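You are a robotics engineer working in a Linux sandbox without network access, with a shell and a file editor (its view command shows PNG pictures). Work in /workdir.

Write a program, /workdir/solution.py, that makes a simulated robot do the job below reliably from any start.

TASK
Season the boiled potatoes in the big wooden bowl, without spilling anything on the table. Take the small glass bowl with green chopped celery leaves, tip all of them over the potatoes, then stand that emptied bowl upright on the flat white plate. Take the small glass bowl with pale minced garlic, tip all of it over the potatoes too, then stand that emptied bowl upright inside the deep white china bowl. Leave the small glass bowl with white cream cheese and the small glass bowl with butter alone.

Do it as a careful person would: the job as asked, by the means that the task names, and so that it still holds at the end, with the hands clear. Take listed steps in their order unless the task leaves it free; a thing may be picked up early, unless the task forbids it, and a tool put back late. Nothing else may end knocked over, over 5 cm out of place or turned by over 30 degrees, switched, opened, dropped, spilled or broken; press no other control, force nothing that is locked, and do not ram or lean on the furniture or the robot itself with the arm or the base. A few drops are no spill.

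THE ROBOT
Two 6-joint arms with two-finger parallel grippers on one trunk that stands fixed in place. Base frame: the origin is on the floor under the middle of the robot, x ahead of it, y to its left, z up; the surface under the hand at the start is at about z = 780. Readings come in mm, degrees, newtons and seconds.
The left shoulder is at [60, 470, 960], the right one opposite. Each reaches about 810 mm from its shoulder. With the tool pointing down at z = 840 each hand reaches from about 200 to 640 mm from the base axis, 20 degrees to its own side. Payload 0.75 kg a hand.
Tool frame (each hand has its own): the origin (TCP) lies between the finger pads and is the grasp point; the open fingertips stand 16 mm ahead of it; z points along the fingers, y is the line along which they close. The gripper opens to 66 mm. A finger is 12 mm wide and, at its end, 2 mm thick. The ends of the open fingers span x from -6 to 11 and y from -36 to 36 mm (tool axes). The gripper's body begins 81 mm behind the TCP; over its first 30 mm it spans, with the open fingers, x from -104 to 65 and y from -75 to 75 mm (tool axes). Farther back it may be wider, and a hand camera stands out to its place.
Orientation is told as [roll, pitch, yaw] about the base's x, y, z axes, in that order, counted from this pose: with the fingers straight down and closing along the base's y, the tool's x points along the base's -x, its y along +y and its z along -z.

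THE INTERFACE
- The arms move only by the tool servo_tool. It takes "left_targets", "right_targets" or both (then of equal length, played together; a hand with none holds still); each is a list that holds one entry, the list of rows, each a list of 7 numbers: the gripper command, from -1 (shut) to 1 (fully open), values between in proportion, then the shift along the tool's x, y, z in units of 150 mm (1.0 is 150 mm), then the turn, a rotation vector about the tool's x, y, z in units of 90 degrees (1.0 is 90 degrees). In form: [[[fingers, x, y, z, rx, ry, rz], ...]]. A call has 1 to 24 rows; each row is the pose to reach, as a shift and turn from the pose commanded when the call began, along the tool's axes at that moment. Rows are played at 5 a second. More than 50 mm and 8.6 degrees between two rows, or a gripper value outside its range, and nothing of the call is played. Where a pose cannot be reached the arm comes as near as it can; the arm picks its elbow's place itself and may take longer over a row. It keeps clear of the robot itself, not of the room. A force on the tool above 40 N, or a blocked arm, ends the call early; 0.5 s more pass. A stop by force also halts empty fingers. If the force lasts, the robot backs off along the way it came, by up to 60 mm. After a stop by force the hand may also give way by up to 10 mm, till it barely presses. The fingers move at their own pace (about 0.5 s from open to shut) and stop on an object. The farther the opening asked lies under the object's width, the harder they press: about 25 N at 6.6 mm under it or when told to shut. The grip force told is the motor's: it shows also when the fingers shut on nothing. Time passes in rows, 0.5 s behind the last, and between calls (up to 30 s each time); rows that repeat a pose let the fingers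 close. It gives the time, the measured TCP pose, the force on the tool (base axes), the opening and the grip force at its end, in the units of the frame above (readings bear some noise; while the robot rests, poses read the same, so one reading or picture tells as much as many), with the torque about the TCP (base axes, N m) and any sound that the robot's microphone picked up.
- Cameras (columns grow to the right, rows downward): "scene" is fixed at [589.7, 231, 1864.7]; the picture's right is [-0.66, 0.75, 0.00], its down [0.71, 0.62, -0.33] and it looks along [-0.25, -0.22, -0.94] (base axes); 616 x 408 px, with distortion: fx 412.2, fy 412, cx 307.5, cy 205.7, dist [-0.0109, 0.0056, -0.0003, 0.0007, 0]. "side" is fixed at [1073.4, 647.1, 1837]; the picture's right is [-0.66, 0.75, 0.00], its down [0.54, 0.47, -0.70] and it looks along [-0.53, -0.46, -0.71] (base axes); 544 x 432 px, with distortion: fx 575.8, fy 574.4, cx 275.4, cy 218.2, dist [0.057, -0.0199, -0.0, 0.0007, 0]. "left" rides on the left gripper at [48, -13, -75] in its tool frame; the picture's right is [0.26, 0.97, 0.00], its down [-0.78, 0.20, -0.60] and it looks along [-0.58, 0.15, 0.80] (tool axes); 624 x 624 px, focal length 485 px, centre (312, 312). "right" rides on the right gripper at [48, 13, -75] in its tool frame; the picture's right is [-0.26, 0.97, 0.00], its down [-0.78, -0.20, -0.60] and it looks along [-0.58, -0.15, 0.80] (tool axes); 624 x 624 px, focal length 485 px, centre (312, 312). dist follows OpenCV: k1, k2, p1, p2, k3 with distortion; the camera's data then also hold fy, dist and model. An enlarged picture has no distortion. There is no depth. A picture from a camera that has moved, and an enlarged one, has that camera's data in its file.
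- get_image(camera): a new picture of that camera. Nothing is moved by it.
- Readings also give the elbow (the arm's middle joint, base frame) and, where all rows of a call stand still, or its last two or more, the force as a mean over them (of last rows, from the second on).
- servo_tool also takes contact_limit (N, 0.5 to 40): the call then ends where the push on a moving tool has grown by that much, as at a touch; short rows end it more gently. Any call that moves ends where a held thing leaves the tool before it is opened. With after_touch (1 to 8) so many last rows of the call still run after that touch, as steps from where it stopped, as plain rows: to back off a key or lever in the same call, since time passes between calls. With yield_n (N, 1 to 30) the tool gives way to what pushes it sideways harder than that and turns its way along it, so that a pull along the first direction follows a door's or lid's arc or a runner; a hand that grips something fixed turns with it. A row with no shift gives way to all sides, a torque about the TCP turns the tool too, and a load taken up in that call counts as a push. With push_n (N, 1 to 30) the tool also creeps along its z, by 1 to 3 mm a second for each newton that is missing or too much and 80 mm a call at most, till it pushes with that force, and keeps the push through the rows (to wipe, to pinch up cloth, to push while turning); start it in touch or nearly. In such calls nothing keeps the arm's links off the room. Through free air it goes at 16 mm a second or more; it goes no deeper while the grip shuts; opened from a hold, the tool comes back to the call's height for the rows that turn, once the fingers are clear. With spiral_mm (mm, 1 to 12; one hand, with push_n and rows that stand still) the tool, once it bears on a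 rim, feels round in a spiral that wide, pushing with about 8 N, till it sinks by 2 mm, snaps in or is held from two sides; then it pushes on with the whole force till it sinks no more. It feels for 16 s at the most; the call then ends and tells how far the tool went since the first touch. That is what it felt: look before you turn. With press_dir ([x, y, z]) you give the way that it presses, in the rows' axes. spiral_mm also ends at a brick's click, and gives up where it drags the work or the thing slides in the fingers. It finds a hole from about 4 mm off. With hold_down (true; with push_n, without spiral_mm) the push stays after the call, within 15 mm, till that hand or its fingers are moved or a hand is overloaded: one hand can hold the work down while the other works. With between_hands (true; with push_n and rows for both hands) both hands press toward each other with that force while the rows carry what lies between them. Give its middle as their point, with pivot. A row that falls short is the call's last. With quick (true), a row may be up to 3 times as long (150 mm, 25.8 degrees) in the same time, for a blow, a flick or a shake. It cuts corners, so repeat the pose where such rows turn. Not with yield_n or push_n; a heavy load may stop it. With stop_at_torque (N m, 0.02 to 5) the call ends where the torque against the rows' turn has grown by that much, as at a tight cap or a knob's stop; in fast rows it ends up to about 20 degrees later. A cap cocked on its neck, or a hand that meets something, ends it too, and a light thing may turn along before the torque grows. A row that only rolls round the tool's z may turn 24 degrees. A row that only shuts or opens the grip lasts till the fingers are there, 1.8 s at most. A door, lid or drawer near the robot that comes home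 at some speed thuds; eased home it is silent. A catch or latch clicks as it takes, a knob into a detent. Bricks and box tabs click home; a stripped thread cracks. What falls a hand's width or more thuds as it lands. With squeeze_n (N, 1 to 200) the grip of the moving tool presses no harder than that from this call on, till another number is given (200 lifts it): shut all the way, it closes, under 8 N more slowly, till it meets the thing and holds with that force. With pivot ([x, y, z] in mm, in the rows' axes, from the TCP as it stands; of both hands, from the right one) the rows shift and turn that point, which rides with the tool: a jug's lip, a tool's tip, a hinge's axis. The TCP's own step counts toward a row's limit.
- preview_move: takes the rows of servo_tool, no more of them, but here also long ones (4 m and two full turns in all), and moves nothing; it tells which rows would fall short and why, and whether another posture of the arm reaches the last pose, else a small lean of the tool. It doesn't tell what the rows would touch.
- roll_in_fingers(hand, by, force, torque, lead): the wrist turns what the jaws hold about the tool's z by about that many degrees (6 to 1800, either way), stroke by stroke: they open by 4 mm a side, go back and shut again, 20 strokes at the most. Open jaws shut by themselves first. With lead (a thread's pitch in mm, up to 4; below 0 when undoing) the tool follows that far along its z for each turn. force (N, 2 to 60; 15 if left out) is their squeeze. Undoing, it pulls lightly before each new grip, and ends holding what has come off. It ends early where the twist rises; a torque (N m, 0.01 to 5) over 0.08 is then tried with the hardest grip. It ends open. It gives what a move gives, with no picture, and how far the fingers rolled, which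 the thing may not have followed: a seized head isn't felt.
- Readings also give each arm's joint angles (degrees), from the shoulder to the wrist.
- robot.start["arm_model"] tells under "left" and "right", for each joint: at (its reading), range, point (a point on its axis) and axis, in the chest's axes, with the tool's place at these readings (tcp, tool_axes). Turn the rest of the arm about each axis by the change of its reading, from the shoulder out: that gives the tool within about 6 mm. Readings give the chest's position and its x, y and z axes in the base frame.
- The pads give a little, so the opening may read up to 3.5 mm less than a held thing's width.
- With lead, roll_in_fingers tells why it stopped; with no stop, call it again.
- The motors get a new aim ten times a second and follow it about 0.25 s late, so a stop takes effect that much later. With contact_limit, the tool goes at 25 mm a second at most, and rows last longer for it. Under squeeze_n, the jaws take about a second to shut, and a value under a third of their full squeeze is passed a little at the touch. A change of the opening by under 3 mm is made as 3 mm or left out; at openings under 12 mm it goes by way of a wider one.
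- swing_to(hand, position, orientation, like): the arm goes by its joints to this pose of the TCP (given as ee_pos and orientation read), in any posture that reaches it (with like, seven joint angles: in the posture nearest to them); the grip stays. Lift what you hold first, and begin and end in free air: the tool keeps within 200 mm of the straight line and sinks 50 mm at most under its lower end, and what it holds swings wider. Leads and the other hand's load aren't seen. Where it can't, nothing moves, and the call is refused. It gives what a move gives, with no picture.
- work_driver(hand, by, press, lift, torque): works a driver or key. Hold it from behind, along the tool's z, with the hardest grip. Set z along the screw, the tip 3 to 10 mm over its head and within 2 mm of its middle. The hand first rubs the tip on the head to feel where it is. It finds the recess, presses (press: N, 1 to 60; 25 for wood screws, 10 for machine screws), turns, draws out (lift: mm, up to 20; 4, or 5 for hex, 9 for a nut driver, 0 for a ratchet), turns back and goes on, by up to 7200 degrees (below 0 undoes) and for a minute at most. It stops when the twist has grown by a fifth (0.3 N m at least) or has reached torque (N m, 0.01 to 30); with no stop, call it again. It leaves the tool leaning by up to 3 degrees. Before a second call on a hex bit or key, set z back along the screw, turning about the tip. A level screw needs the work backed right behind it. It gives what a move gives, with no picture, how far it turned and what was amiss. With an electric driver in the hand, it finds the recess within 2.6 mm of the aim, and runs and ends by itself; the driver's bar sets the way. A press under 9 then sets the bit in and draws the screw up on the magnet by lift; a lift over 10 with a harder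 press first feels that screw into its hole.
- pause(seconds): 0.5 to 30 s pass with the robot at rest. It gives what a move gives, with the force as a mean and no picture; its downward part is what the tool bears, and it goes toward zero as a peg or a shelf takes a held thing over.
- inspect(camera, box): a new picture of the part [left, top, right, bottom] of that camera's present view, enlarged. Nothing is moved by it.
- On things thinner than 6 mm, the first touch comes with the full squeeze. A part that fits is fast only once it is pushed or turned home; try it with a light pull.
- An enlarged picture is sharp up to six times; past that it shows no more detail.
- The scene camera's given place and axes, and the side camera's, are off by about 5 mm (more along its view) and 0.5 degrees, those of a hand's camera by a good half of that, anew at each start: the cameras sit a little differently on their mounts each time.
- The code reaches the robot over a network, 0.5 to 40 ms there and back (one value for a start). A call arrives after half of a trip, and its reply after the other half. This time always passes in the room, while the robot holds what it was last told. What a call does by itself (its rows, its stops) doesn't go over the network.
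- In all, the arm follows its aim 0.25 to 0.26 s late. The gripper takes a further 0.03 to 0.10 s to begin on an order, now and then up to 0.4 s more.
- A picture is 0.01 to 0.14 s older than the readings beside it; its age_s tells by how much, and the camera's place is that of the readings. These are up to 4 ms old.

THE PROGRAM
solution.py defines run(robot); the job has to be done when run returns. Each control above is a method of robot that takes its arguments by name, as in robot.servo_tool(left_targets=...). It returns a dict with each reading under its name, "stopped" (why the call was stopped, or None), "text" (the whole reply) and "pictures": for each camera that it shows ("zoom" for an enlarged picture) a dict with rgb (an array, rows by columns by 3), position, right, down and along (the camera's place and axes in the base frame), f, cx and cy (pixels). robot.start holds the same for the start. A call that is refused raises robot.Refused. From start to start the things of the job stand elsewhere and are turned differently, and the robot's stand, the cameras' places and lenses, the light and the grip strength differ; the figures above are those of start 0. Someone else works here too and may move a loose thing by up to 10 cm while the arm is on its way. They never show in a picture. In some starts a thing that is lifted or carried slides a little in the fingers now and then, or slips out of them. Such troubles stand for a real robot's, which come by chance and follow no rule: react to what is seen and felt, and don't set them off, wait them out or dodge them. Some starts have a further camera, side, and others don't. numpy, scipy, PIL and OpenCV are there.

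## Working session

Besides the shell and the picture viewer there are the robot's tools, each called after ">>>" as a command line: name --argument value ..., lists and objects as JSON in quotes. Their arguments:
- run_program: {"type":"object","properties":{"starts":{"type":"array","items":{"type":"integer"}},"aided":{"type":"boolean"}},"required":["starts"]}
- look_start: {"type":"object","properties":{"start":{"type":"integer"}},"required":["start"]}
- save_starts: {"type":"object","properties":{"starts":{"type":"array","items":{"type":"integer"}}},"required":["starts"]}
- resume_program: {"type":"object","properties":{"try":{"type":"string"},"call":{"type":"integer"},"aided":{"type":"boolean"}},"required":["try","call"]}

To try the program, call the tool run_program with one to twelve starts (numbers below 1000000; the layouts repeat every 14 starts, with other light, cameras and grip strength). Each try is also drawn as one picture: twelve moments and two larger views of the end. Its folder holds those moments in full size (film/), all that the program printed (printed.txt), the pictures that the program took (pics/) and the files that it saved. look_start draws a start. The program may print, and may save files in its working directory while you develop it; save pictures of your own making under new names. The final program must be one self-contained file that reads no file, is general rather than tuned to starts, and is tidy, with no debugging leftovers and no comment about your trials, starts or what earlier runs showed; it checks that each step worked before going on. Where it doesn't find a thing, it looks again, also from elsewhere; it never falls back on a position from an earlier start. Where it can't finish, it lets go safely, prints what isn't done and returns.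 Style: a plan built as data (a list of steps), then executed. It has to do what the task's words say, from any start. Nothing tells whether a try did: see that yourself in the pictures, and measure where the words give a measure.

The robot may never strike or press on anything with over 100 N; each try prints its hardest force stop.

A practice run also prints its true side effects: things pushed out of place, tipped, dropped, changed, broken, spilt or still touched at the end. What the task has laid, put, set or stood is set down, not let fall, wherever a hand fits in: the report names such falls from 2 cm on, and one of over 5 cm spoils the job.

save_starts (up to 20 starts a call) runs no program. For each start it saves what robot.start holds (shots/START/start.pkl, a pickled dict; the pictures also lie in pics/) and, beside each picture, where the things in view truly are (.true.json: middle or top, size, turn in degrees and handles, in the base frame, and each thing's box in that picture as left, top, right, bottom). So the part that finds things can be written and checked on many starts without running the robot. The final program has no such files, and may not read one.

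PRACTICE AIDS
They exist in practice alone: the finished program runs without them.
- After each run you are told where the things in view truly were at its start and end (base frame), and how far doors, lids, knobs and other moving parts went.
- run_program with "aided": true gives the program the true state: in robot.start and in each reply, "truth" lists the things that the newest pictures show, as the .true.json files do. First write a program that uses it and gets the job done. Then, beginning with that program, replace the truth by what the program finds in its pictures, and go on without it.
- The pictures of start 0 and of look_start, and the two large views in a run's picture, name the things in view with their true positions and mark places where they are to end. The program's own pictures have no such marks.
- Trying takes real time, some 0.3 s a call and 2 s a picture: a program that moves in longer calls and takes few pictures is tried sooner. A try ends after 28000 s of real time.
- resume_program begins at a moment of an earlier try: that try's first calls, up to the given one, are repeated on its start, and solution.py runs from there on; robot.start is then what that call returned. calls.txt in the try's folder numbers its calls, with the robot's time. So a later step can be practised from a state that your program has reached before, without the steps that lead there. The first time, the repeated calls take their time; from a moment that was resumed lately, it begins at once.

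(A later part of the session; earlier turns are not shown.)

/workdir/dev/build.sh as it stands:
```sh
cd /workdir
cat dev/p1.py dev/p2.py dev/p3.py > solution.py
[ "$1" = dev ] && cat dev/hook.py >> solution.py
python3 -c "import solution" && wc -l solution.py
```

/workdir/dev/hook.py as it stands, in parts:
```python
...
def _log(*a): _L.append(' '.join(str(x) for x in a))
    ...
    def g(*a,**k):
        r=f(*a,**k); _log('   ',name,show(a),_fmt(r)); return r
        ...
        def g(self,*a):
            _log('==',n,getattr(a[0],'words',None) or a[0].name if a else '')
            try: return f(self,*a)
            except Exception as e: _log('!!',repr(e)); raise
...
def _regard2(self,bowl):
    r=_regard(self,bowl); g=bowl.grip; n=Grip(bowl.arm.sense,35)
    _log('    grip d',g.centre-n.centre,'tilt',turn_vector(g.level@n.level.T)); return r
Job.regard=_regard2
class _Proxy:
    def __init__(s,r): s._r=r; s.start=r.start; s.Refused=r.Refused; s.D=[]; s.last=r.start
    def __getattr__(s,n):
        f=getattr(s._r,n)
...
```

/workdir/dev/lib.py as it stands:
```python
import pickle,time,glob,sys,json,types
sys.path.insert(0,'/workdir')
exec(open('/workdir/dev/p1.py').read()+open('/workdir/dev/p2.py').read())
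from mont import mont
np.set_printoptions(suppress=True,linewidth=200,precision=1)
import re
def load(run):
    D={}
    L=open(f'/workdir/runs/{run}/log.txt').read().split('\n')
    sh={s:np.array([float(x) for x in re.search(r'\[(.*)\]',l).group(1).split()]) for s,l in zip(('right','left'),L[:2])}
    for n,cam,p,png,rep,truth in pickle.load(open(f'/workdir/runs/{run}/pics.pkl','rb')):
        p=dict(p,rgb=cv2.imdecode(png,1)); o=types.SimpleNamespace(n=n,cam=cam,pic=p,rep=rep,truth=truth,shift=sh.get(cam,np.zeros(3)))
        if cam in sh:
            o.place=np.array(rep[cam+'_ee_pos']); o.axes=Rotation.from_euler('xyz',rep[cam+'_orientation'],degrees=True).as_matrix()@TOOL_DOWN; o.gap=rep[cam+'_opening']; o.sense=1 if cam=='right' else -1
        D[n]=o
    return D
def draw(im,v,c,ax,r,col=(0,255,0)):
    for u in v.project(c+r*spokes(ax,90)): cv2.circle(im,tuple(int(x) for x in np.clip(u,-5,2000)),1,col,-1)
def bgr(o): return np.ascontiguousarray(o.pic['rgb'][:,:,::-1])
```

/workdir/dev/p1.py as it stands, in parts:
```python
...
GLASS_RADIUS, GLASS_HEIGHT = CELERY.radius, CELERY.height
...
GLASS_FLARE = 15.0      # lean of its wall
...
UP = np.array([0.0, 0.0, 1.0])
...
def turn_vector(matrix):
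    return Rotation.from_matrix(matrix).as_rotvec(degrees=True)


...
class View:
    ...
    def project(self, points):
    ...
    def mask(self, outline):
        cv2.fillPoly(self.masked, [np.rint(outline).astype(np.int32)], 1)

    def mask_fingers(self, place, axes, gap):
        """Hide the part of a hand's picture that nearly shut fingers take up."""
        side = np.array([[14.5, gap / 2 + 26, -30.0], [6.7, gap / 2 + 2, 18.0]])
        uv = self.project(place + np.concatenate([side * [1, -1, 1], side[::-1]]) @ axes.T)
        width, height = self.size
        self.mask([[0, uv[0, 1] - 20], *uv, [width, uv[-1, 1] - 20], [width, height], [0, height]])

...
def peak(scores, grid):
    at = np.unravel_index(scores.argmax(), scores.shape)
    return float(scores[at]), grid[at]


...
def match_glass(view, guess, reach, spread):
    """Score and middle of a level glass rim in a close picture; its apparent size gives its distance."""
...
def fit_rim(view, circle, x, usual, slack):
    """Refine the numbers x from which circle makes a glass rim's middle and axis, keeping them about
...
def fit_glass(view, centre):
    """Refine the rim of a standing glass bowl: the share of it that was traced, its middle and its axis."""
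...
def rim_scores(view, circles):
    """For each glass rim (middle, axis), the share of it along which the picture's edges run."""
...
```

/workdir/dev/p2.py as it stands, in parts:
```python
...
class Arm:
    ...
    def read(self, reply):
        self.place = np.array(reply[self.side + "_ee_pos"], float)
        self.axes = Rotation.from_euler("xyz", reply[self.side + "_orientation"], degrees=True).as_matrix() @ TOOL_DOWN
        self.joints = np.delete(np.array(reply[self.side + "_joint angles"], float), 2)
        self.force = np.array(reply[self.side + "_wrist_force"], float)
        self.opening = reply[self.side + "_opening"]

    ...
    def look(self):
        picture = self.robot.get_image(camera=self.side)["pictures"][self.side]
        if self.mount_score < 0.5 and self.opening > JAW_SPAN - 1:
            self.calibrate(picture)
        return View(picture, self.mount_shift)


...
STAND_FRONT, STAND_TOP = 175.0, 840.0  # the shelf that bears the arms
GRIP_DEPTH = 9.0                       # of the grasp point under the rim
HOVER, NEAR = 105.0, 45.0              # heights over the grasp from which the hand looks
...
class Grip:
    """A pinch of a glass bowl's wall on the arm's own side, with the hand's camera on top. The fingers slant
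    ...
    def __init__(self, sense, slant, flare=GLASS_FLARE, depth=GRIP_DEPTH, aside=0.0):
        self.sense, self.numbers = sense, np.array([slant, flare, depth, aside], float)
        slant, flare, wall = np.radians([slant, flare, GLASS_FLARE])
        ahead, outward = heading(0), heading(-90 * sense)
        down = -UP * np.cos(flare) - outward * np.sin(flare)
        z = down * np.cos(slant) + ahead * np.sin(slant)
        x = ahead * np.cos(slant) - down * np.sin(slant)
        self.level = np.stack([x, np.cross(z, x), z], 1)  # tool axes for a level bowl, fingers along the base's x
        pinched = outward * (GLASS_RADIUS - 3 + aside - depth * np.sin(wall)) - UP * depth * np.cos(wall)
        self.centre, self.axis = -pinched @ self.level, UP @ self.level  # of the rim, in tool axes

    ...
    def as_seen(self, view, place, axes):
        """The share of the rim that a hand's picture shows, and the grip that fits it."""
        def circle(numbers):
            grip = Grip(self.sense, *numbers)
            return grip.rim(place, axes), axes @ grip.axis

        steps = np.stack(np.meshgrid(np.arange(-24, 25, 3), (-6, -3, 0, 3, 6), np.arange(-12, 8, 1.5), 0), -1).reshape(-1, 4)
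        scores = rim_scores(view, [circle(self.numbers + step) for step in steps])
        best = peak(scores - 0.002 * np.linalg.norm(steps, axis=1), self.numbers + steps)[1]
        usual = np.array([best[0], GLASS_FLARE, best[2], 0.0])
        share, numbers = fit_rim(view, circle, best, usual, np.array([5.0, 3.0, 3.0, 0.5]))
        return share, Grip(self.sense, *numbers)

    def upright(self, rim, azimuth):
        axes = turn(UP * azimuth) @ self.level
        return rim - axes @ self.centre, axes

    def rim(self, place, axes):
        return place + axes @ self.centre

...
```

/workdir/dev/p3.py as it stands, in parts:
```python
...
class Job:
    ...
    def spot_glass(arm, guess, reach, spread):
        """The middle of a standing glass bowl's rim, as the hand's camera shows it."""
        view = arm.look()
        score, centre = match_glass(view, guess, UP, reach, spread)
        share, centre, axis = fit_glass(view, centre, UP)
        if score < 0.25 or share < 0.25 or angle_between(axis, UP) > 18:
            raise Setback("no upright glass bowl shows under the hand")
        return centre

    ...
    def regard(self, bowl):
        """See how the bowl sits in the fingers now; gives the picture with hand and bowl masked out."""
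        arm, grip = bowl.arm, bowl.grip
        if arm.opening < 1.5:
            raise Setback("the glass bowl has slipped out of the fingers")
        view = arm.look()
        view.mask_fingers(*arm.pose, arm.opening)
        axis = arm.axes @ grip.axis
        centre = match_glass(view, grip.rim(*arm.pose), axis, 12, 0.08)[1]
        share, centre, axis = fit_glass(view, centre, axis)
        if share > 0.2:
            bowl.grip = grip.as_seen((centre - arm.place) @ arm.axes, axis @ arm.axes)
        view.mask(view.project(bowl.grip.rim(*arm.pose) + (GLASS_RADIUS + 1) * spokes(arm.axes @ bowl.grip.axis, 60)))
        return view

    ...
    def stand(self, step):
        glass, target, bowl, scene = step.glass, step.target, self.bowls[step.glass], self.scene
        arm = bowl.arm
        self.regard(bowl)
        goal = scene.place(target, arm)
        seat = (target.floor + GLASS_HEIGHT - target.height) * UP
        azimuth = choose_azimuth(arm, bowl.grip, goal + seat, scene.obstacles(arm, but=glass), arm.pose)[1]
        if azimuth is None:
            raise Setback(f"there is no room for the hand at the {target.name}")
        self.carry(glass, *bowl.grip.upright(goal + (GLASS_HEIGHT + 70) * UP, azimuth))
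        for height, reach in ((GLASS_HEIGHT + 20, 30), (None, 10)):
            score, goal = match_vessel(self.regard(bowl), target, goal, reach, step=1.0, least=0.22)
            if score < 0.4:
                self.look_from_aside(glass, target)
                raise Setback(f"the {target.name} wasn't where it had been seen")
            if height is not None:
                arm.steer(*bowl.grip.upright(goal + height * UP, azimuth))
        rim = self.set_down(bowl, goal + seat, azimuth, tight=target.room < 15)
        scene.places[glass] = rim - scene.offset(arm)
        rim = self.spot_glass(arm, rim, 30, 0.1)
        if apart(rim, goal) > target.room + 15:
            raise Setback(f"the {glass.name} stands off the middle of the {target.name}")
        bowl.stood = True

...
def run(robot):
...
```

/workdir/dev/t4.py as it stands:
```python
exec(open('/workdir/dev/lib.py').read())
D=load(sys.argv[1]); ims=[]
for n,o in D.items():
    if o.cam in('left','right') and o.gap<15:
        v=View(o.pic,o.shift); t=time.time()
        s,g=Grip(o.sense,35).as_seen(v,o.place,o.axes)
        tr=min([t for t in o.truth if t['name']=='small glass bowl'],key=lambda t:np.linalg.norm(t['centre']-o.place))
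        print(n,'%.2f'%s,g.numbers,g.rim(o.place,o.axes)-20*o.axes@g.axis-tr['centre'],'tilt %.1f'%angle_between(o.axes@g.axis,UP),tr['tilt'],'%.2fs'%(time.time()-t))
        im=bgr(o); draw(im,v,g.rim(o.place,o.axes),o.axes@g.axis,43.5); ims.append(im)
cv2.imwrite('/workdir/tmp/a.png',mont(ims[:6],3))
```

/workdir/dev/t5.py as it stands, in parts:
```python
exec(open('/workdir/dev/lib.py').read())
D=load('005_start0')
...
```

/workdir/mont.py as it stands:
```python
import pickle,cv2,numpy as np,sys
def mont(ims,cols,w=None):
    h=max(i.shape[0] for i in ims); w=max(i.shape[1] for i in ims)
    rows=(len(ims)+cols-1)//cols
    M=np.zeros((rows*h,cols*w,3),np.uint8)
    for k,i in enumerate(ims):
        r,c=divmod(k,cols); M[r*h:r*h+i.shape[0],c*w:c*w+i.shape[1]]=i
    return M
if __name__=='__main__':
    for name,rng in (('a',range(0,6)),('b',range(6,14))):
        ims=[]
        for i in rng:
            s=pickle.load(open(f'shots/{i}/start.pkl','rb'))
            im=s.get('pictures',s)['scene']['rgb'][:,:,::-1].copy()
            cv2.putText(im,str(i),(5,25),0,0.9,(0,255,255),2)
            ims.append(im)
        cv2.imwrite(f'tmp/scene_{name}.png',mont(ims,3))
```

View /workdir/tmp/a.png

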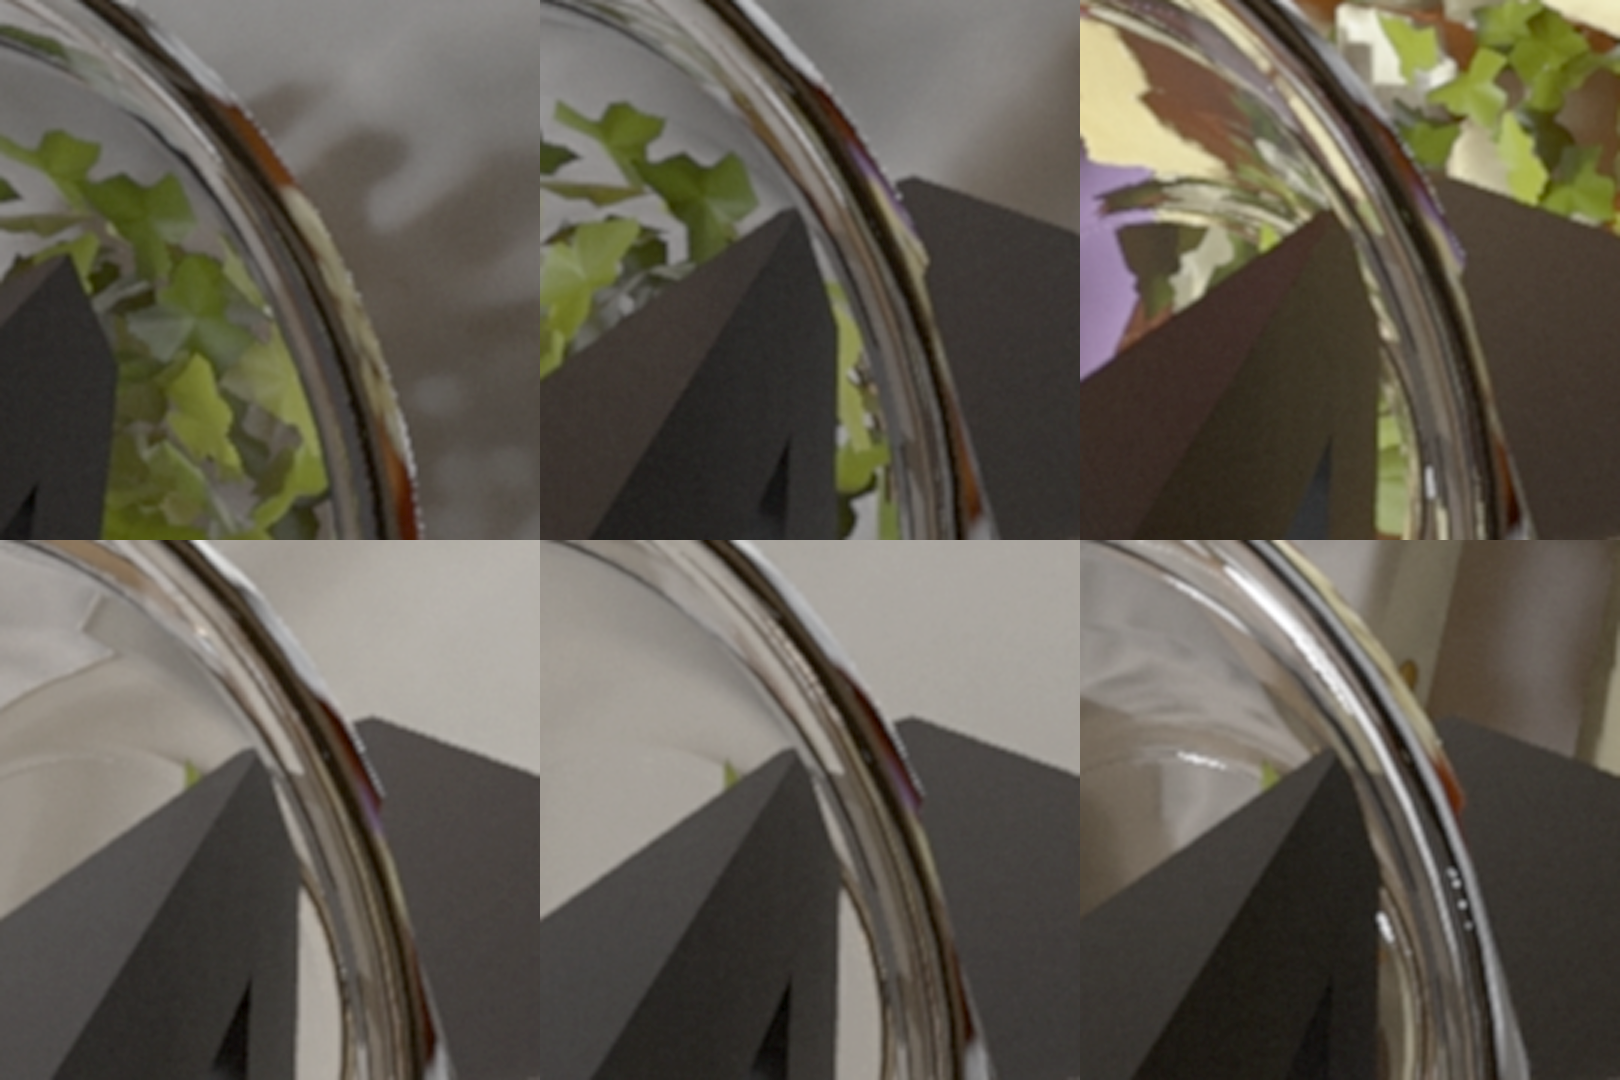

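```bash
cd /workdir; python3 - <<'E'
p=open('dev/p2.py').read()
p=p.replace("GLASS_RADIUS - 3 + aside","GLASS_RADIUS - 5.5 + aside")
p=p.replace("GRIP_DEPTH = 9.0 ","GRIP_DEPTH = 6.0 ")
old=p[p.index('        steps = np.stack(np.meshgrid(np.arange(-24'):p.index('    def upright(self')]
new='''        def refine(numbers):
            return fit_rim(view, circle, numbers, numbers * [1, 0, 1, 0] + [0, GLASS_FLARE, 0, 0], np.array([3.0, 2.0, 2.0, 0.5]))

        steps = np.stack(np.meshgrid(np.arange(-24, 25, 3), (-6, -3, 0, 3, 6), np.arange(-12, 8, 1.5), 0), -1).reshape(-1, 4)
        scores = rim_scores(view, [circle(self.numbers + step) for step in steps])
        kept = refine(self.numbers)
        slid = refine(peak(scores - 0.002 * np.linalg.norm(steps, axis=1), self.numbers + steps)[1])
        share, numbers = slid if slid[0] > kept[0] + 0.05 else kept
        return share, Grip(self.sense, *numbers)

'''
p=p.replace(old,new)
open('dev/p2.py','w').write(p)
p=open('dev/p3.py').read()
p=p.replace('''        score, centre = match_glass(view, guess, UP, reach, spread)
        share, centre, axis = fit_glass(view, centre, UP)''','''        score, centre = match_glass(view, guess, reach, spread)
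        share, centre, axis = fit_glass(view, centre)''')
old=p[p.index('        view.mask_fingers(*arm.pose, arm.opening)\n        axis'):p.index('        view.mask(view.project(bowl.grip')]
new='''        share, seen = grip.as_seen(view, *arm.pose)
        if share > 0.25:
            bowl.grip = seen
        view.mask_fingers(*arm.pose, arm.opening)
'''
p=p.replace(old,new)
p=p.replace("goal + (GLASS_HEIGHT + 70) * UP","goal + (GLASS_HEIGHT + 90) * UP").replace("((GLASS_HEIGHT + 20, 30), (None, 10))","((GLASS_HEIGHT + 40, 30), (None, 10))")
open('dev/p3.py','w').write(p)
p=open('dev/hook.py').read()
p=p.replace('''g=bowl.grip; n=Grip(bowl.arm.sense,35)
    _log('    grip d',g.centre-n.centre,'tilt',turn_vector(g.level@n.level.T)); return r''','''g=bowl.grip
    _log('    grip',g.numbers,'share %.2f'%_S.get('share',0),'middle',g.rim(*bowl.arm.pose)-20*bowl.arm.axes@g.axis); return r
_seen=Grip.as_seen
def _seen2(self,*a):
    r=_seen(self,*a); _S['share']=r[0]; return r
Grip.as_seen=_seen2''')
open('dev/hook.py','w').write(p)
E
sed -i 's/Grip(o.sense,35)/Grip(o.sense,35,15,float(sys.argv[2]))/' dev/t4.py; python3 dev/t4.py 005_start0 9; sh dev/build.sh dev
```

```text
15 0.38 [34.5 12.6 11.6 -0.4] [ 3.4 -0.5  1.5] tilt 5.0 5 0.28s
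17 0.42 [34.3 12.9 11.4 -0.5] [1.9 3.7 5.3] tilt 5.0 6 0.28s
24 0.41 [33.5 12.4 10.8 -0.2] [2.5 4.  5.5] tilt 5.7 6 0.33s
26 0.38 [33.5 13.8 12.  -0.5] [ 1.9 -2.6 -2. ] tilt 8.7 9 0.38s
28 0.39 [33.5 13.6 11.8  0. ] [ 0.6 -3.8 -2.5] tilt 6.9 8 0.35s
31 0.40 [34.  12.2 10.8  1. ] [ 0.  -4.5 -0.1] tilt 8.6 7 0.43s
33 0.39 [33.7 12.9 11.7 -0. ] [ 0.8 -2.5 -1.6] tilt 7.3 7 0.37s
35 0.37 [33.1 14.2 12.5 -0.4] [ 1.6 -4.3 -2. ] tilt 6.0 7 0.36s
38 0.38 [33.3 11.9  9.8  0.8] [ 0.1 -4.6 -1.1] tilt 9.0 7 0.42s
40 0.37 [33.3 13.4 11.6 -0.4] [ 1.3 -2.7 -2.4] tilt 8.7 9 0.38s
42 0.39 [33.  14.  12.1 -0.3] [ 0.6 -3.9 -2.6] tilt 6.8 8 0.36s
45 0.33 [33.2 13.3 11.7  0.2] [ 1.1 -5.6  0.2] tilt 7.9 8 0.39s
47 0.38 [33.2 13.9 12.6 -0.2] [ 1.7 -2.5 -1.2] tilt 6.2 7 0.38s
49 0.39 [33.1 14.1 12.2 -0.6] [ 1.6 -4.4 -2.7] tilt 6.2 8 0.36s
52 0.41 [33.7 10.5  8.8  0.3] [ 0.8 -3.8 -1.2] tilt 10.2 8 0.40s
54 0.35 [33.3 14.6 13.1 -0.5] [ 1.8 -3.6 -1.6] tilt 5.8 7 0.37s
56 0.34 [32.3 15.2 13.5 -0.8] [ 1.9 -4.5 -1.8] tilt 5.2 7 0.36s
59 0.33 [22.8 16.4  5.7 -1.3] [ 4.5 -4.1 -7.7] tilt 12.8 7 0.46s
61 0.37 [32.7 14.1 12.7 -0.5] [ 2.3 -3.2 -1.5] tilt 6.7 7 0.45s
63 0.39 [33.2 13.6 11.6 -0. ] [ 1.  -3.5 -2.7] tilt 6.4 7 0.34s
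1116 solution.py
```

>>> run_program --starts '[0]' --aided true

```text
start 0: the program ran to its end; ended at 144 s after 92 calls; force stops 0; side effects: none; picture: runs/006_start0/film.png
truly, at the start (base frame, mm): small glass bowl middle [550.0, -230.0, 801.0], turned -90.0 degrees; wooden bowl middle [530.0, 0.0, 822.0], turned -90.0 degrees; side plate middle [388.0, -296.0, 790.0], turned 93.0 degrees; small glass bowl middle [541.0, 316.0, 801.0], turned -7.0 degrees; serving dish middle [371.0, 265.0, 814.0], turned 61.0 degrees; serving spoon middle [434.0, -4.0, 845.0], turned -134.0 degrees; potato piece middle [457.0, 11.0, 798.0], turned -89.0 degrees; potato piece middle [481.0, -2.0, 815.0], turned -97.0 degrees; potato piece middle [471.0, 25.0, 795.0], turned -89.0 degrees; potato piece middle [473.0, -19.0, 798.0], turned -93.0 degrees; potato piece middle [487.0, -59.0, 800.0], turned -90.0 degrees; potato piece middle [509.0, -40.0, 814.0], turned -89.0 degrees; potato piece middle [520.0, 45.0, 814.0], turned -86.0 degrees; potato piece middle [482.0, 5.0, 796.0], turned -92.0 degrees; potato piece middle [504.0, -75.0, 801.0], turned -92.0 degrees; potato piece middle [502.0, 24.0, 797.0], turned -91.0 degrees
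truly, at the end (base frame, mm): small glass bowl middle [385.0, -291.0, 807.0], turned -93.0 degrees; wooden bowl middle [530.0, 0.0, 822.0], turned -90.0 degrees; side plate middle [388.0, -296.0, 790.0], turned 93.0 degrees; small glass bowl middle [364.0, 275.0, 809.0], turned -30.0 degrees; serving dish middle [372.0, 271.0, 814.0], turned 59.0 degrees; dish cloth middle [601.0, -701.0, 769.0], its own corners [[434.0, -573.0, 769.0], [471.0, -857.0, 769.0], [759.0, -825.0, 769.0], [721.0, -540.0, 770.0]], 100% lying open
truly, parts that move: salt spout flap turns from 0 (shut) to 55 (open) degrees: -0 at the start, -0 to -0 on the way, -0 at the end
Both bowls are emptied over the potatoes and stand in their places.
```

```bash
cd /workdir; sed -n '17,400p' runs/006_start0/log.txt | sed -E 's/woode\[[^ ]* //; s/get_image //' | cut -c1-165 | grep -v "guess \[480" | head -150
```

```text
  #7 PIC right glass[550,-230,801]/0 plate[388,-296,790]/0 glass[541,316,801]/0 servi[371,265,814]/0
    match_glass guess [ 540.5 -233.5  821. ] 0.73 [ 554.7 -228.8  825.8]
    fit_glass  0.74 [ 553.9 -228.1  820.9] ax[-0.4 -0.7]
  #8 r n7 [ 592.2 -248.8  853.6] lag [-4.3  2.4  1.4] [0.6 0.6 0.5] F [-17.1  -3.6   2.8] gap 34.0 q [ 11.  44.  70.  42.  60. 115.] res 1.9 t 18
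  #9 PIC right glass[550,-230,801]/0 plate[388,-296,790]/0 glass[541,316,801]/0 servi[371,265,814]/0
    match_glass guess [ 553.9 -228.1  820.9] 0.49 [ 554.1 -229.8  824. ]
    fit_glass  0.57 [ 552.6 -229.1  820.1] ax[ 2.1 -1.4]
  #10 r n2 [ 595.7 -249.7  842.7] lag [1.1 2.5 5.6] [ 0.7 -0.1  0.5] F [ 3.3 -0.1  5.3] gap 34.0 q [ 11.  45.  70.  43.  58. 113.] res 5.0 t 20
  #11 r n3 [ 583.4 -247.1  814.3] lag [-0.   2.   5.6] [ 0.6 -0.3  0.2] F [ 3.6 -0.8  5.8] gap 34.0 q [ 12.  46.  75.  45.  54. 109.] res 5.2 t 21
  #12 PIC right glass[550,-230,801]/0 plate[388,-296,790]/0 glass[541,316,801]/0 servi[371,265,814]/0
    match_glass guess [ 552.6 -229.1  820.1] 0.42 [ 553.1 -231.4  820.9]
    fit_glass  0.50 [ 552.3 -231.2  820.7] ax[ 1.8 -1.5]
  #13 r n4 [ 583.1 -246.6  812.8] lag [-0.3  2.5  4.1] [ 0.6 -0.2  0.2] F [ 0.2 -0.7  6. ] gap 5.8 q [ 12.  46.  75.  45.  54. 109.] res 4.5 t 22
  #14 r n7 [ 576.9 -248.2  847.6] lag [ -6.5   0.9 -26.1] [-0.1  2.7  0.3] F [  1.8   0.2 -10.6] gap 5.8 q [ 12.  43.  74.  42.  60. 116.] res -17.5 t 24
  #15 PIC right glass[542,-229,838]/5 plate[388,-296,790]/0 glass[541,316,801]/0 servi[371,265,814]/0
    grip [32.7 16.5 12.3 -1.1] share 0.34 middle [ 547.5 -231.5  839.8]
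== tip tip the celery over the potatoes
  #16 r n17 [550.7 -29.5 935.9] lag [ 0.9 -1.3  6.1] [ 0.2 -0.   0.1] F [2.4 1.3 4. ] gap 5.8 q [ 35.  50.  41.  28.  63. 158.] res 4.7 t 31
  #17 PIC right glass[519,-11,921]/5 plate[388,-296,790]/0 glass[541,316,801]/0 servi[371,265,814]/0
    grip [31.3 14.6 11.2 -1.5] share 0.27 middle [523.3  -9.6 927.9]
  #18 PIC scene glass[519,-11,921]/5 plate[388,-296,790]/0 glass[541,316,801]/0 servi[371,265,814]/0
    match_vessel wooden bowl guess [519.  -7. 864.] 0.79 [518.  -6. 864.]
  #20 r n45 [500.5  -5.2 981.9] lag [ 1.3 -0.1  1.9] [ 0.1  0.4 -0.2] F [1.4 0.7 3.5] gap 5.6 q [  38.   43.   90.  146.   63. -119.] res 2.4 t 41
  #21 r n10 [499.8  -5.3 981.1] lag [ 0.6 -0.2  1.1] [ 0.1  0.4 -0.1] F [3.6 2.3 2.6] gap 5.6 q [  38.   43.   91.  146.   63. -119.] res 1.6 t 44
  #23 r n39 [547.8 -29.4 909.1] lag [ -2.   -1.2 -20.7] [-0.9  1.7  0.4] F [-6.6 -4.5 -7.2] gap 5.6 q [ 35.  52.  42.  28.  62. 157.] res -13.4 t 53
== stand stand the celery bowl on the plate
  #24 PIC right glass[516,-11,895]/6 plate[388,-296,790]/0 glass[541,316,801]/0 servi[371,265,814]/0
    grip [30.4 14.3 10.7 -0.9] share 0.31 middle [519.5  -9.1 901.2]
    choose_azimuth  45.00 62.41
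  #25 r n19 [ 423.5 -310.8  923.4] lag [0.7 2.7 4. ] [ 0.5 -0.3  0.3] F [2.4 0.8 4.5] gap 5.6 q [  8.   8. 114.  40.  57. 106.] res 3.9 t 58
  #26 PIC right glass[390,-293,913]/4 plate[388,-296,790]/0 glass[541,316,801]/0 servi[371,265,814]/0
    grip [30.8 15.  11.4 -1.1] share 0.33 middle [ 393.4 -295.3  914. ]
    match_vessel white plate guess [ 392.4 -297.6  798.7] 0.83 [ 391.4 -294.6  798.7]
  #27 r n5 [ 422.7 -310.6  871. ] lag [1.9 2.5 6.2] [ 0.7 -0.6  0.5] F [ 2.  -0.8  5.5] gap 5.6 q [  8.  14. 117.  45.  50.  99.] res 5.4 t 60
  #28 PIC right glass[389,-291,862]/4 plate[388,-296,790]/0 glass[541,316,801]/0 servi[371,265,814]/0
    grip [30.4 15.3 11.1 -1.1] share 0.33 middle [ 392.6 -294.9  861.4]
    match_vessel white plate guess [ 391.4 -294.6  798.7] 0.62 [ 389.4 -297.6  798.7]
  #29 r n4 [ 419.  -313.1  842.3] lag [1.3 2.8 6.5] [ 0.9 -0.7  0.5] F [ 0.6 -0.8  6.5] gap 5.6 q [  7.  18. 119.  48.  47.  94.] res 5.9 t 62
  #30 r n2 [ 419.4 -313.1  829.2] lag [1.2 3.1 5.6] [ 0.9 -0.8  0.4] F [ 2.7 -0.6  4.6] gap 5.6 q [  7.  20. 119.  50.  46.  92.] res 4.7 t 62
  #31 r n1 [ 419.3 -313.   825.6] lag [1.1 3.2 5. ] [ 0.9 -0.8  0.3] F [ 2.4 -0.8  5.3] gap 5.6 q [  7.  20. 119.  50.  45.  91.] res 4.7 t 63
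  #32 r n1 [ 419.6 -313.   823.2] lag [1.4 3.2 5.6] [ 1.  -0.8  0.2] F [ 1.8 -0.7  6.5] gap 5.6 q [  7.  21. 119.  50.  45.  91.] res 5.5 t 64
  #33 r n1 [ 419.8 -313.   819.5] lag [1.6 3.2 4.9] [ 1.  -0.8  0.3] F [ 2.2 -2.   5.4] gap 5.6 q [  7.  22. 119.  51.  45.  90.] res 4.7 t 65
  #34 r n1 [ 419.8 -312.9  816.8] lag [1.6 3.3 5.2] [ 1.  -0.7  0.3] F [-0.4 -2.1  7.3] gap 5.6 q [  7.  22. 119.  51.  44.  90.] res 5.7 t 65
  #35 r n1 [ 420.  -312.6  816.5] lag [1.8 3.6 7.9] [ 1.1 -0.7  0.2] F [-6.3 -1.7  9.5] gap 5.6 q [  7.  22. 119.  52.  44.  90.] res 7.9 t 66
  #36 r n1 [ 420.2 -312.5  816.3] lag [ 2.   3.7 10.7] [ 1.2 -0.7  0.1] F [-6.6 -4.4 15.2] gap 5.6 q [  7.  22. 119.  52.  44.  90.] res 11.7 t 67
  #37 r n1 [ 420.2 -312.5  816.4] lag [2.  3.7 3.9] [ 1.2 -0.2 -0.5] F [1.2 0.1 2.4] gap 5.6 q [  7.  22. 119.  52.  44.  90.] res 2.9 t 68
  #38 r n4 [ 418.4 -313.   815.2] lag [0.2 3.2 2.7] [ 0.8 -0.1 -0. ] F [ 1.9 -0.5  1.4] gap 30.4 q [  8.  22. 119.  51.  44.  91.] res 1.9 t 69
  #39 r n9 [ 428.1 -320.8  864. ] lag [ -5.3   3.3 -11.2] [0.4 1.9 0.1] F [ 0.8  2.1 -9.3] gap 30.4 q [  6.  17. 114.  43.  54. 102.] res -9.5 t 71
  #40 r n3 [ 429.6 -321.6  925.2] lag [ -3.8   2.5 -10. ] [0.9 1.9 0.3] F [ 1.   1.  -9.3] gap 65.5 q [  6.  11. 110.  39.  62. 109.] res -8.9 t 72
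  #41 PIC right glass[385,-291,807]/0 plate[388,-296,790]/0 glass[541,316,801]/0 servi[371,265,814]/0
    match_glass guess [ 390.2 -296.6  827.1] 0.69 [ 390.2 -290.4  828.6]
    fit_glass  0.82 [ 388.8 -289.9  825.3] ax[-0.6 -1.6]
== take take the garlic bowl
  #42 r n13 [ 388.3 -660.3 1100.1] lag [-1.8  0.1 -5.8] [ 1.5 -0.4  0.1] F [-12.3   9.1  -8.7] gap 65.5 q [-31.   5.  76.   2.  99.  59.] res -6.5 t 76
  #43 PIC scene glass[385,-291,807]/0 plate[388,-296,790]/0 glass[541,316,801]/0 servi[371,265,814]/0
    match_vessel milk jug guess [519.  -5. 821.] 0.78 [693. 139. 821.]
  #44 PIC scene glass[385,-291,807]/0 plate[388,-296,790]/0 glass[541,316,801]/0 servi[371,265,814]/0
  #45 PIC inspect scene glass[385,-291,807]/0 plate[388,-296,790]/0 glass[541,316,801]/0 servi[371,265,814]/0
    match_filling garlic bowl 1.00 [528. 299. 800.]
    match_ring  0.82 [529.5 304.5 821. ]
    choose_azimuth  45.00 -53.36
  #46 l n14 [573.1 329.  924.5] lag [ 0.9 -2.6  4.3] [-0.5 -0.6 -0.5] F [3.  0.7 4.8] gap 66.1 q [  3.  30.  82.  42.  61. 115.] res 4.1 t 80
  #47 PIC left glass[385,-291,807]/0 plate[388,-296,790]/0 glass[541,316,801]/0 servi[371,265,814]/0
    match_glass guess [542.9 309.9 821. ] 0.75 [536.3 315.  829. ]
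    fit_glass  1.00 [534.4 313.7 821.6] ax[4.2 1.7]
  #48 l n6 [571.8 340.7 859.4] lag [-0.2 -4.3  4.5] [-0.7 -0.2 -0.3] F [ 3.6 -1.1  5.3] gap 34.0 q [  1.  35.  86.  45.  56. 108.] res 4.4 t 82
  #49 PIC left glass[385,-291,807]/0 plate[388,-296,790]/0 glass[541,316,801]/0 servi[371,265,814]/0
    match_glass guess [534.4 313.7 821.6] 0.48 [540.8 316.3 824.9]
    fit_glass  0.78 [539.1 314.5 820.7] ax[4.4 2.1]
  #50 l n2 [573.4 341.1 840. ] lag [-0.3 -3.3  5.4] [-0.7 -0.  -0.2] F [2.6 0.6 5.8] gap 34.0 q [  1.  37.  86.  46.  54. 106.] res 5.1 t 84
  #51 l n3 [569.3 337.3 814.2] lag [ 0.7 -2.3  4.8] [-0.7  0.1 -0. ] F [3.9 0.2 5.1] gap 34.0 q [  2.  39.  88.  49.  51. 102.] res 4.5 t 85
  #52 PIC left glass[385,-291,807]/0 plate[388,-296,790]/0 glass[541,316,801]/0 servi[371,265,814]/0
    match_glass guess [539.1 314.5 820.7] 0.36 [543.3 319.5 825.4]
    fit_glass  0.53 [542.7 320.7 827.8] ax[ 1.3 -1.7]
  #53 l n1 [568.9 339.2 810.6] lag [-2.4 -5.6  1.2] [-0.8  0.6  0.3] F [-14.8   0.5   3.6] gap 34.0 q [  2.  40.  88.  49.  51. 102.] res 2.1 t 86
  #54 l n4 [568.9 339.3 811.1] lag [-2.4 -5.5  1.7] [-1.   0.7 -0.2] F [-17.   -1.6   5.2] gap 5.8 q [  2.  40.  88.  49.  51. 102.] res 3.0 t 87
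  #55 l n7 [564.6 342.2 851.3] lag [ -6.7  -2.6 -23.1] [-0.8  2.7 -0.4] F [-1.5 -0.4 -9. ] gap 5.6 q [  1.  36.  86.  44.  57. 108.] res -15.3 t 89
  #56 PIC left glass[385,-291,807]/0 plate[388,-296,790]/0 glass[536,321,843]/3 servi[371,265,814]/0
    grip [32.7 11.2  7.8 -1. ] share 0.47 middle [535.8 320.4 842.5]
== tip tip the garlic over the potatoes
  #57 l n22 [542.5  29.2 943.8] lag [-1.2 -0.   2.5] [-0.1  0.4  0.1] F [-8.4  6.3  1.5] gap 5.6 q [ 36.  49.  42.  24.  64. 153.] res 1.9 t 97
  #58 PIC left glass[385,-291,807]/0 plate[388,-296,790]/0 glass[512,13,932]/3 servi[371,265,814]/0
    grip [34.9 10.9  8.6 -0.7] share 0.47 middle [511.7  12.2 932.5]
  #59 PIC scene glass[385,-291,807]/0 plate[388,-296,790]/0 glass[512,13,932]/3 servi[371,265,814]/0
    match_vessel wooden bowl guess [519.  -5. 864.] 0.80 [520.  -6. 864.]
  #61 l n45 [ 492.2   11.3 1001.2] lag [ 1.4 -0.9  1. ] [ 0.3  0.8 -0.1] F [-1.   1.7  2.5] gap 5.6 q [  37.   42.   92.  147.   68. -107.] res 1.5 t 107
  #62 l n10 [ 491.2   11.  1001.7] lag [ 0.4 -1.2  1.5] [ 0.1  0.6 -0.3] F [ 0.  -1.   3.8] gap 5.4 q [  37.   42.   92.  147.   69. -107.] res 2.3 t 110
  #64 l n27 [544.3  30.4 924.1] lag [  0.6   1.2 -17.2] [ 0.5  1.3 -0.5] F [ 5.9 -3.4 -3.2] gap 5.2 q [ 36.  51.  42.  25.  64. 152.] res -9.9 t 116
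== stand stand the garlic bowl in the china bowl
  #65 PIC left glass[385,-291,807]/0 plate[388,-296,790]/0 glass[513,14,913]/3 servi[371,265,814]/0
    grip [34.9 12.2 10.9 -0.4] share 0.47 middle [513.7  14.1 914.6]
    choose_azimuth  35.74 -68.67
  #66 l n17 [399.8 279.7 965.2] lag [ 2.6 -0.1 -9. ] [-0.1  1.  -0. ] F [14.3 -4.8 -2.2] gap 5.2 q [ 12.   2. 114.  42.  60. 107.] res -5.4 t 121
  #67 PIC left glass[385,-291,807]/0 plate[388,-296,790]/0 glass[367,266,954]/5 servi[371,265,814]/0
    grip [27.3 15.7  6.4 -1.3] share 0.48 middle [368.8 264.5 950. ]
    match_vessel china bowl guess [364.9 267.2 853.8] 0.85 [362.9 269.2 853.8]
  #68 l n4 [391.1 282.8 939.4] lag [-1.9  0.8  1.8] [-0.8  0.   0.1] F [-12.8   3.6  -2.9] gap 5.2 q [ 14.   5. 114.  37.  61. 110.] res -0.3 t 123
  #69 PIC left glass[385,-291,807]/0 plate[388,-296,790]/0 glass[357,271,929]/2 servi[371,265,814]/0
    grip [28.4 16.   8.2 -1.1] share 0.44 middle [358.9 270.4 926.7]
    match_vessel china bowl guess [362.9 269.2 853.8] 0.87 [365.9 272.2 853.8]
  #70 l n10 [400.7 280.3 863.6] lag [ 3.4 -1.1  5.7] [-0.8 -0.3 -0.3] F [ 2.7 -0.2  6.3] gap 5.2 q [ 16.  13. 118.  38.  46. 103.] res 5.5 t 126
  #71 l n3 [395.1 281.2 848.5] lag [ 3.  -2.2  6.5] [-0.6 -0.3 -0.2] F [3.  0.2 6.1] gap 5.2 q [ 16.  14. 120.  40.  44. 101.] res 5.8 t 127
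  #72 l n1 [395.2 281.4 845.3] lag [ 3.1 -2.   6.3] [-0.6 -0.3 -0.2] F [3.3 0.3 4.8] gap 5.2 q [ 16.  15. 120.  41.  43. 100.] res 5.1 t 128
  #73 l n1 [395.  281.5 842.1] lag [ 2.9 -1.9  6.1] [-0.6 -0.3 -0.3] F [ 3.  -0.9  6. ] gap 5.2 q [ 16.  15. 121.  41.  43. 100.] res 5.5 t 128
  #74 l n1 [394.4 280.6 839. ] lag [ 2.3 -2.8  6. ] [-0.7 -0.4 -0.3] F [ 3.1 -0.3  4.9] gap 5.2 q [ 16.  16. 121.  42.  42.  99.] res 5.0 t 129
  #75 l n1 [394.6 280.6 835. ] lag [ 2.5 -2.8  5. ] [-0.7 -0.4 -0.2] F [2.9 0.3 4.7] gap 5.2 q [ 16.  16. 121.  42.  42.  99.] res 4.4 t 130
  #76 l n1 [394.  280.6 830.6] lag [ 1.9 -2.8  3.6] [-0.7 -0.5 -0.4] F [ 3.  -0.3  5.5] gap 5.2 q [ 16.  17. 121.  43.  41.  98.] res 4.1 t 130
  #77 l n1 [393.9 280.3 828.5] lag [ 1.8 -3.1  4.5] [-0.7 -0.4 -0.4] F [1.7 0.5 6.3] gap 5.2 q [ 16.  17. 121.  43.  41.  97.] res 4.9 t 131
  #78 l n1 [395.  280.  827.5] lag [ 2.9 -3.4  6.5] [-0.8 -0.6 -0.3] F [2.6 1.  8.3] gap 5.2 q [ 16.  17. 121.  44.  40.  97.] res 6.7 t 132
  #79 l n1 [394.6 279.3 826.1] lag [ 2.5 -4.1  8.1] [-0.9 -0.8 -0.2] F [ 2.3  0.  10.6] gap 5.2 q [ 16.  18. 122.  44.  40.  96.] res 8.5 t 133
  #80 l n1 [394.8 278.4 826.1] lag [ 2.7 -5.  11.1] [-1.2 -0.8 -0.2] F [ 1.1  1.2 15.2] gap 5.2 q [ 16.  18. 122.  44.  40.  96.] res 11.9 t 133
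  #81 l n1 [394.2 278.9 825.8] lag [ 2.1 -4.5  4.2] [-1.1 -0.6 -0. ] F [-1.1 -1.7  4.1] gap 5.2 q [ 16.  18. 122.  44.  40.  96.] res 3.8 t 134
  #82 l n4 [393.8 279.2 825.6] lag [ 1.7 -4.2  4. ] [-1.  -0.4 -0.2] F [ 0.2 -1.4  3.7] gap 18.2 q [ 16.  18. 122.  44.  40.  96.] res 3.6 t 136
  #83 l n9 [398.3 287.4 875.6] lag [-4.7 -0.4 -9.9] [-0.4  1.7 -0.2] F [-1.9 -1.  -9.2] gap 18.2 q [ 15.  12. 117.  36.  50. 106.] res -8.8 t 138
  #84 l n3 [399.1 288.1 931.8] lag [ -3.9   0.3 -13.7] [-0.4  1.8 -0.1] F [-1.  -0.4 -8.9] gap 66.1 q [ 15.   6. 113.  32.  59. 114.] res -10.6 t 139
  #85 PIC left glass[385,-291,807]/0 plate[388,-296,790]/0 glass[364,275,809]/0 servi[372,271,814]/0
    match_glass guess [361.9 265.3 830.3] 0.73 [361.3 276.4 835.1]
    fit_glass  0.98 [359.7 275.5 829.7] ax[ 1.8 -1.2]
== check see that the celery bowl is still on the plate
  #86 l n14 [ 388.4  656.5 1102.9] lag [-1.7 -4.1 -3.1] [-1.5 -0.2  0.2] F [-12.8  -7.9 -10.3] gap 66.1 q [-30.   5.  76.   2. 100.  60.] res -5.9 t 143
  #87 PIC scene glass[385,-291,807]/0 plate[388,-296,790]/0 glass[364,275,809]/0 servi[372,271,814]/0
  #88 PIC scene glass[385,-291,807]/0 plate[388,-296,790]/0 glass[364,275,809]/0 servi[372,271,814]/0
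  #89 PIC inspect scene glass[385,-291,807]/0 plate[388,-296,790]/0 glass[364,275,809]/0 servi[372,271,814]/0
    match_ring  0.81 [ 377.5 -295.5  827. ]
== check see that the garlic bowl is still in the china bowl
  #90 PIC scene glass[385,-291,807]/0 plate[388,-296,790]/0 glass[364,275,809]/0 servi[372,271,814]/0
  #91 PIC scene glass[385,-291,807]/0 plate[388,-296,790]/0 glass[364,275,809]/0 servi[372,271,814]/0
  #92 PIC inspect scene glass[385,-291,807]/0 plate[388,-296,790]/0 glass[364,275,809]/0 servi[372,271,814]/0
    match_ring  0.80 [354.5 265.5 829. ]
```

View /workdir/runs/006_start0/film.png

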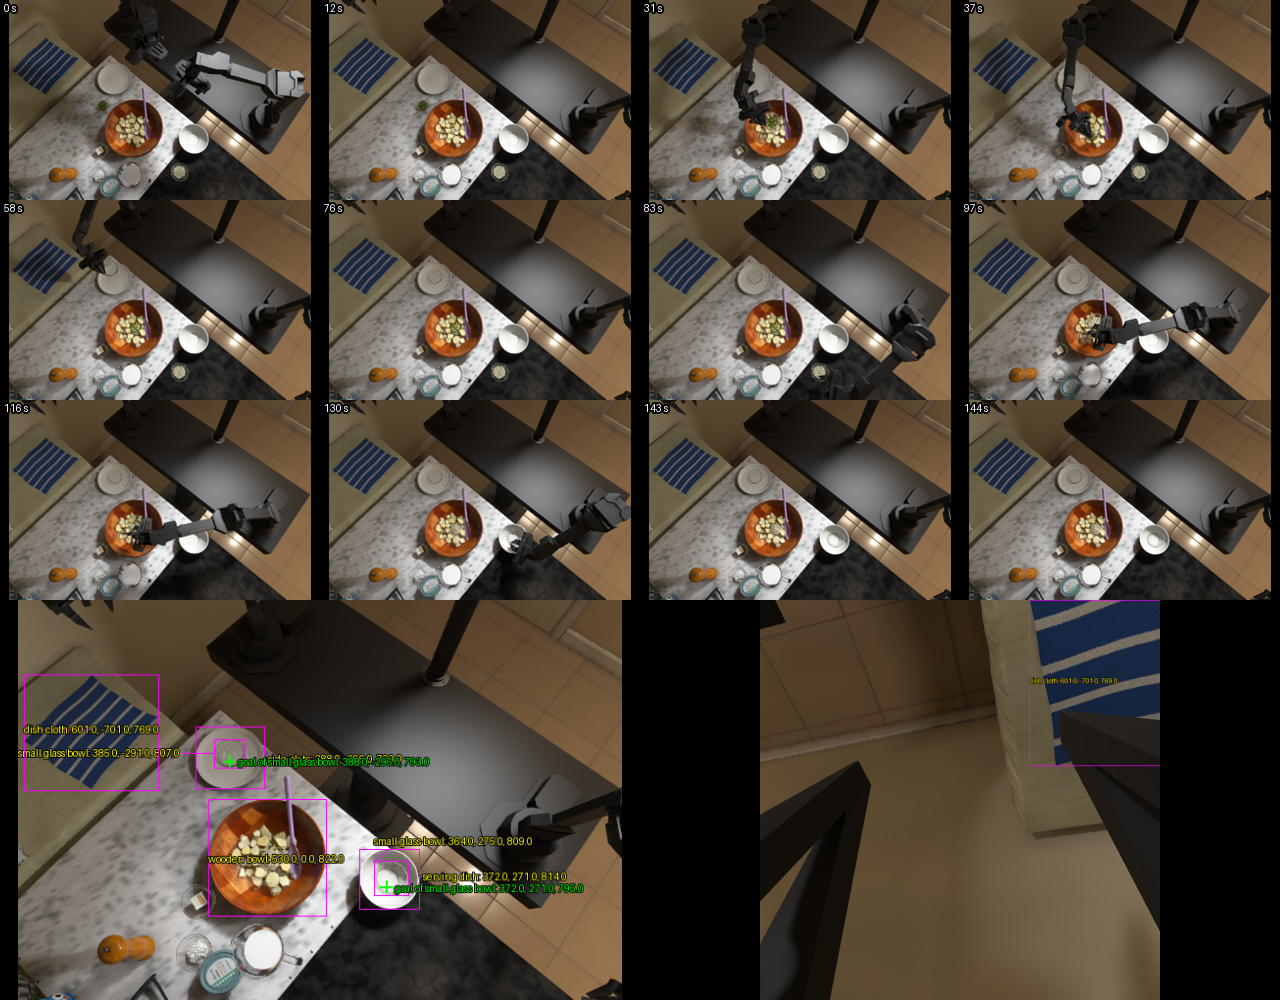

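```bash
cd /workdir; cat > dev/show.py <<'E'
exec(open('/workdir/dev/lib.py').read())
ims=[]
for a in sys.argv[1:]:
    if 'start' in a: D=load(a); run=a; continue
    im=bgr(D[int(a)]); im=cv2.resize(im,None,fx=520/im.shape[1],fy=520/im.shape[1],interpolation=cv2.INTER_AREA); cv2.putText(im,run[4:]+' '+a,(5,20),0,0.6,(0,255,255),2); ims.append(im)
cv2.imwrite('/workdir/tmp/a.png',mont(ims,3))
E
python3 dev/show.py 006_start0 41 85 69 56 52 89
```

```text
(no output)
```

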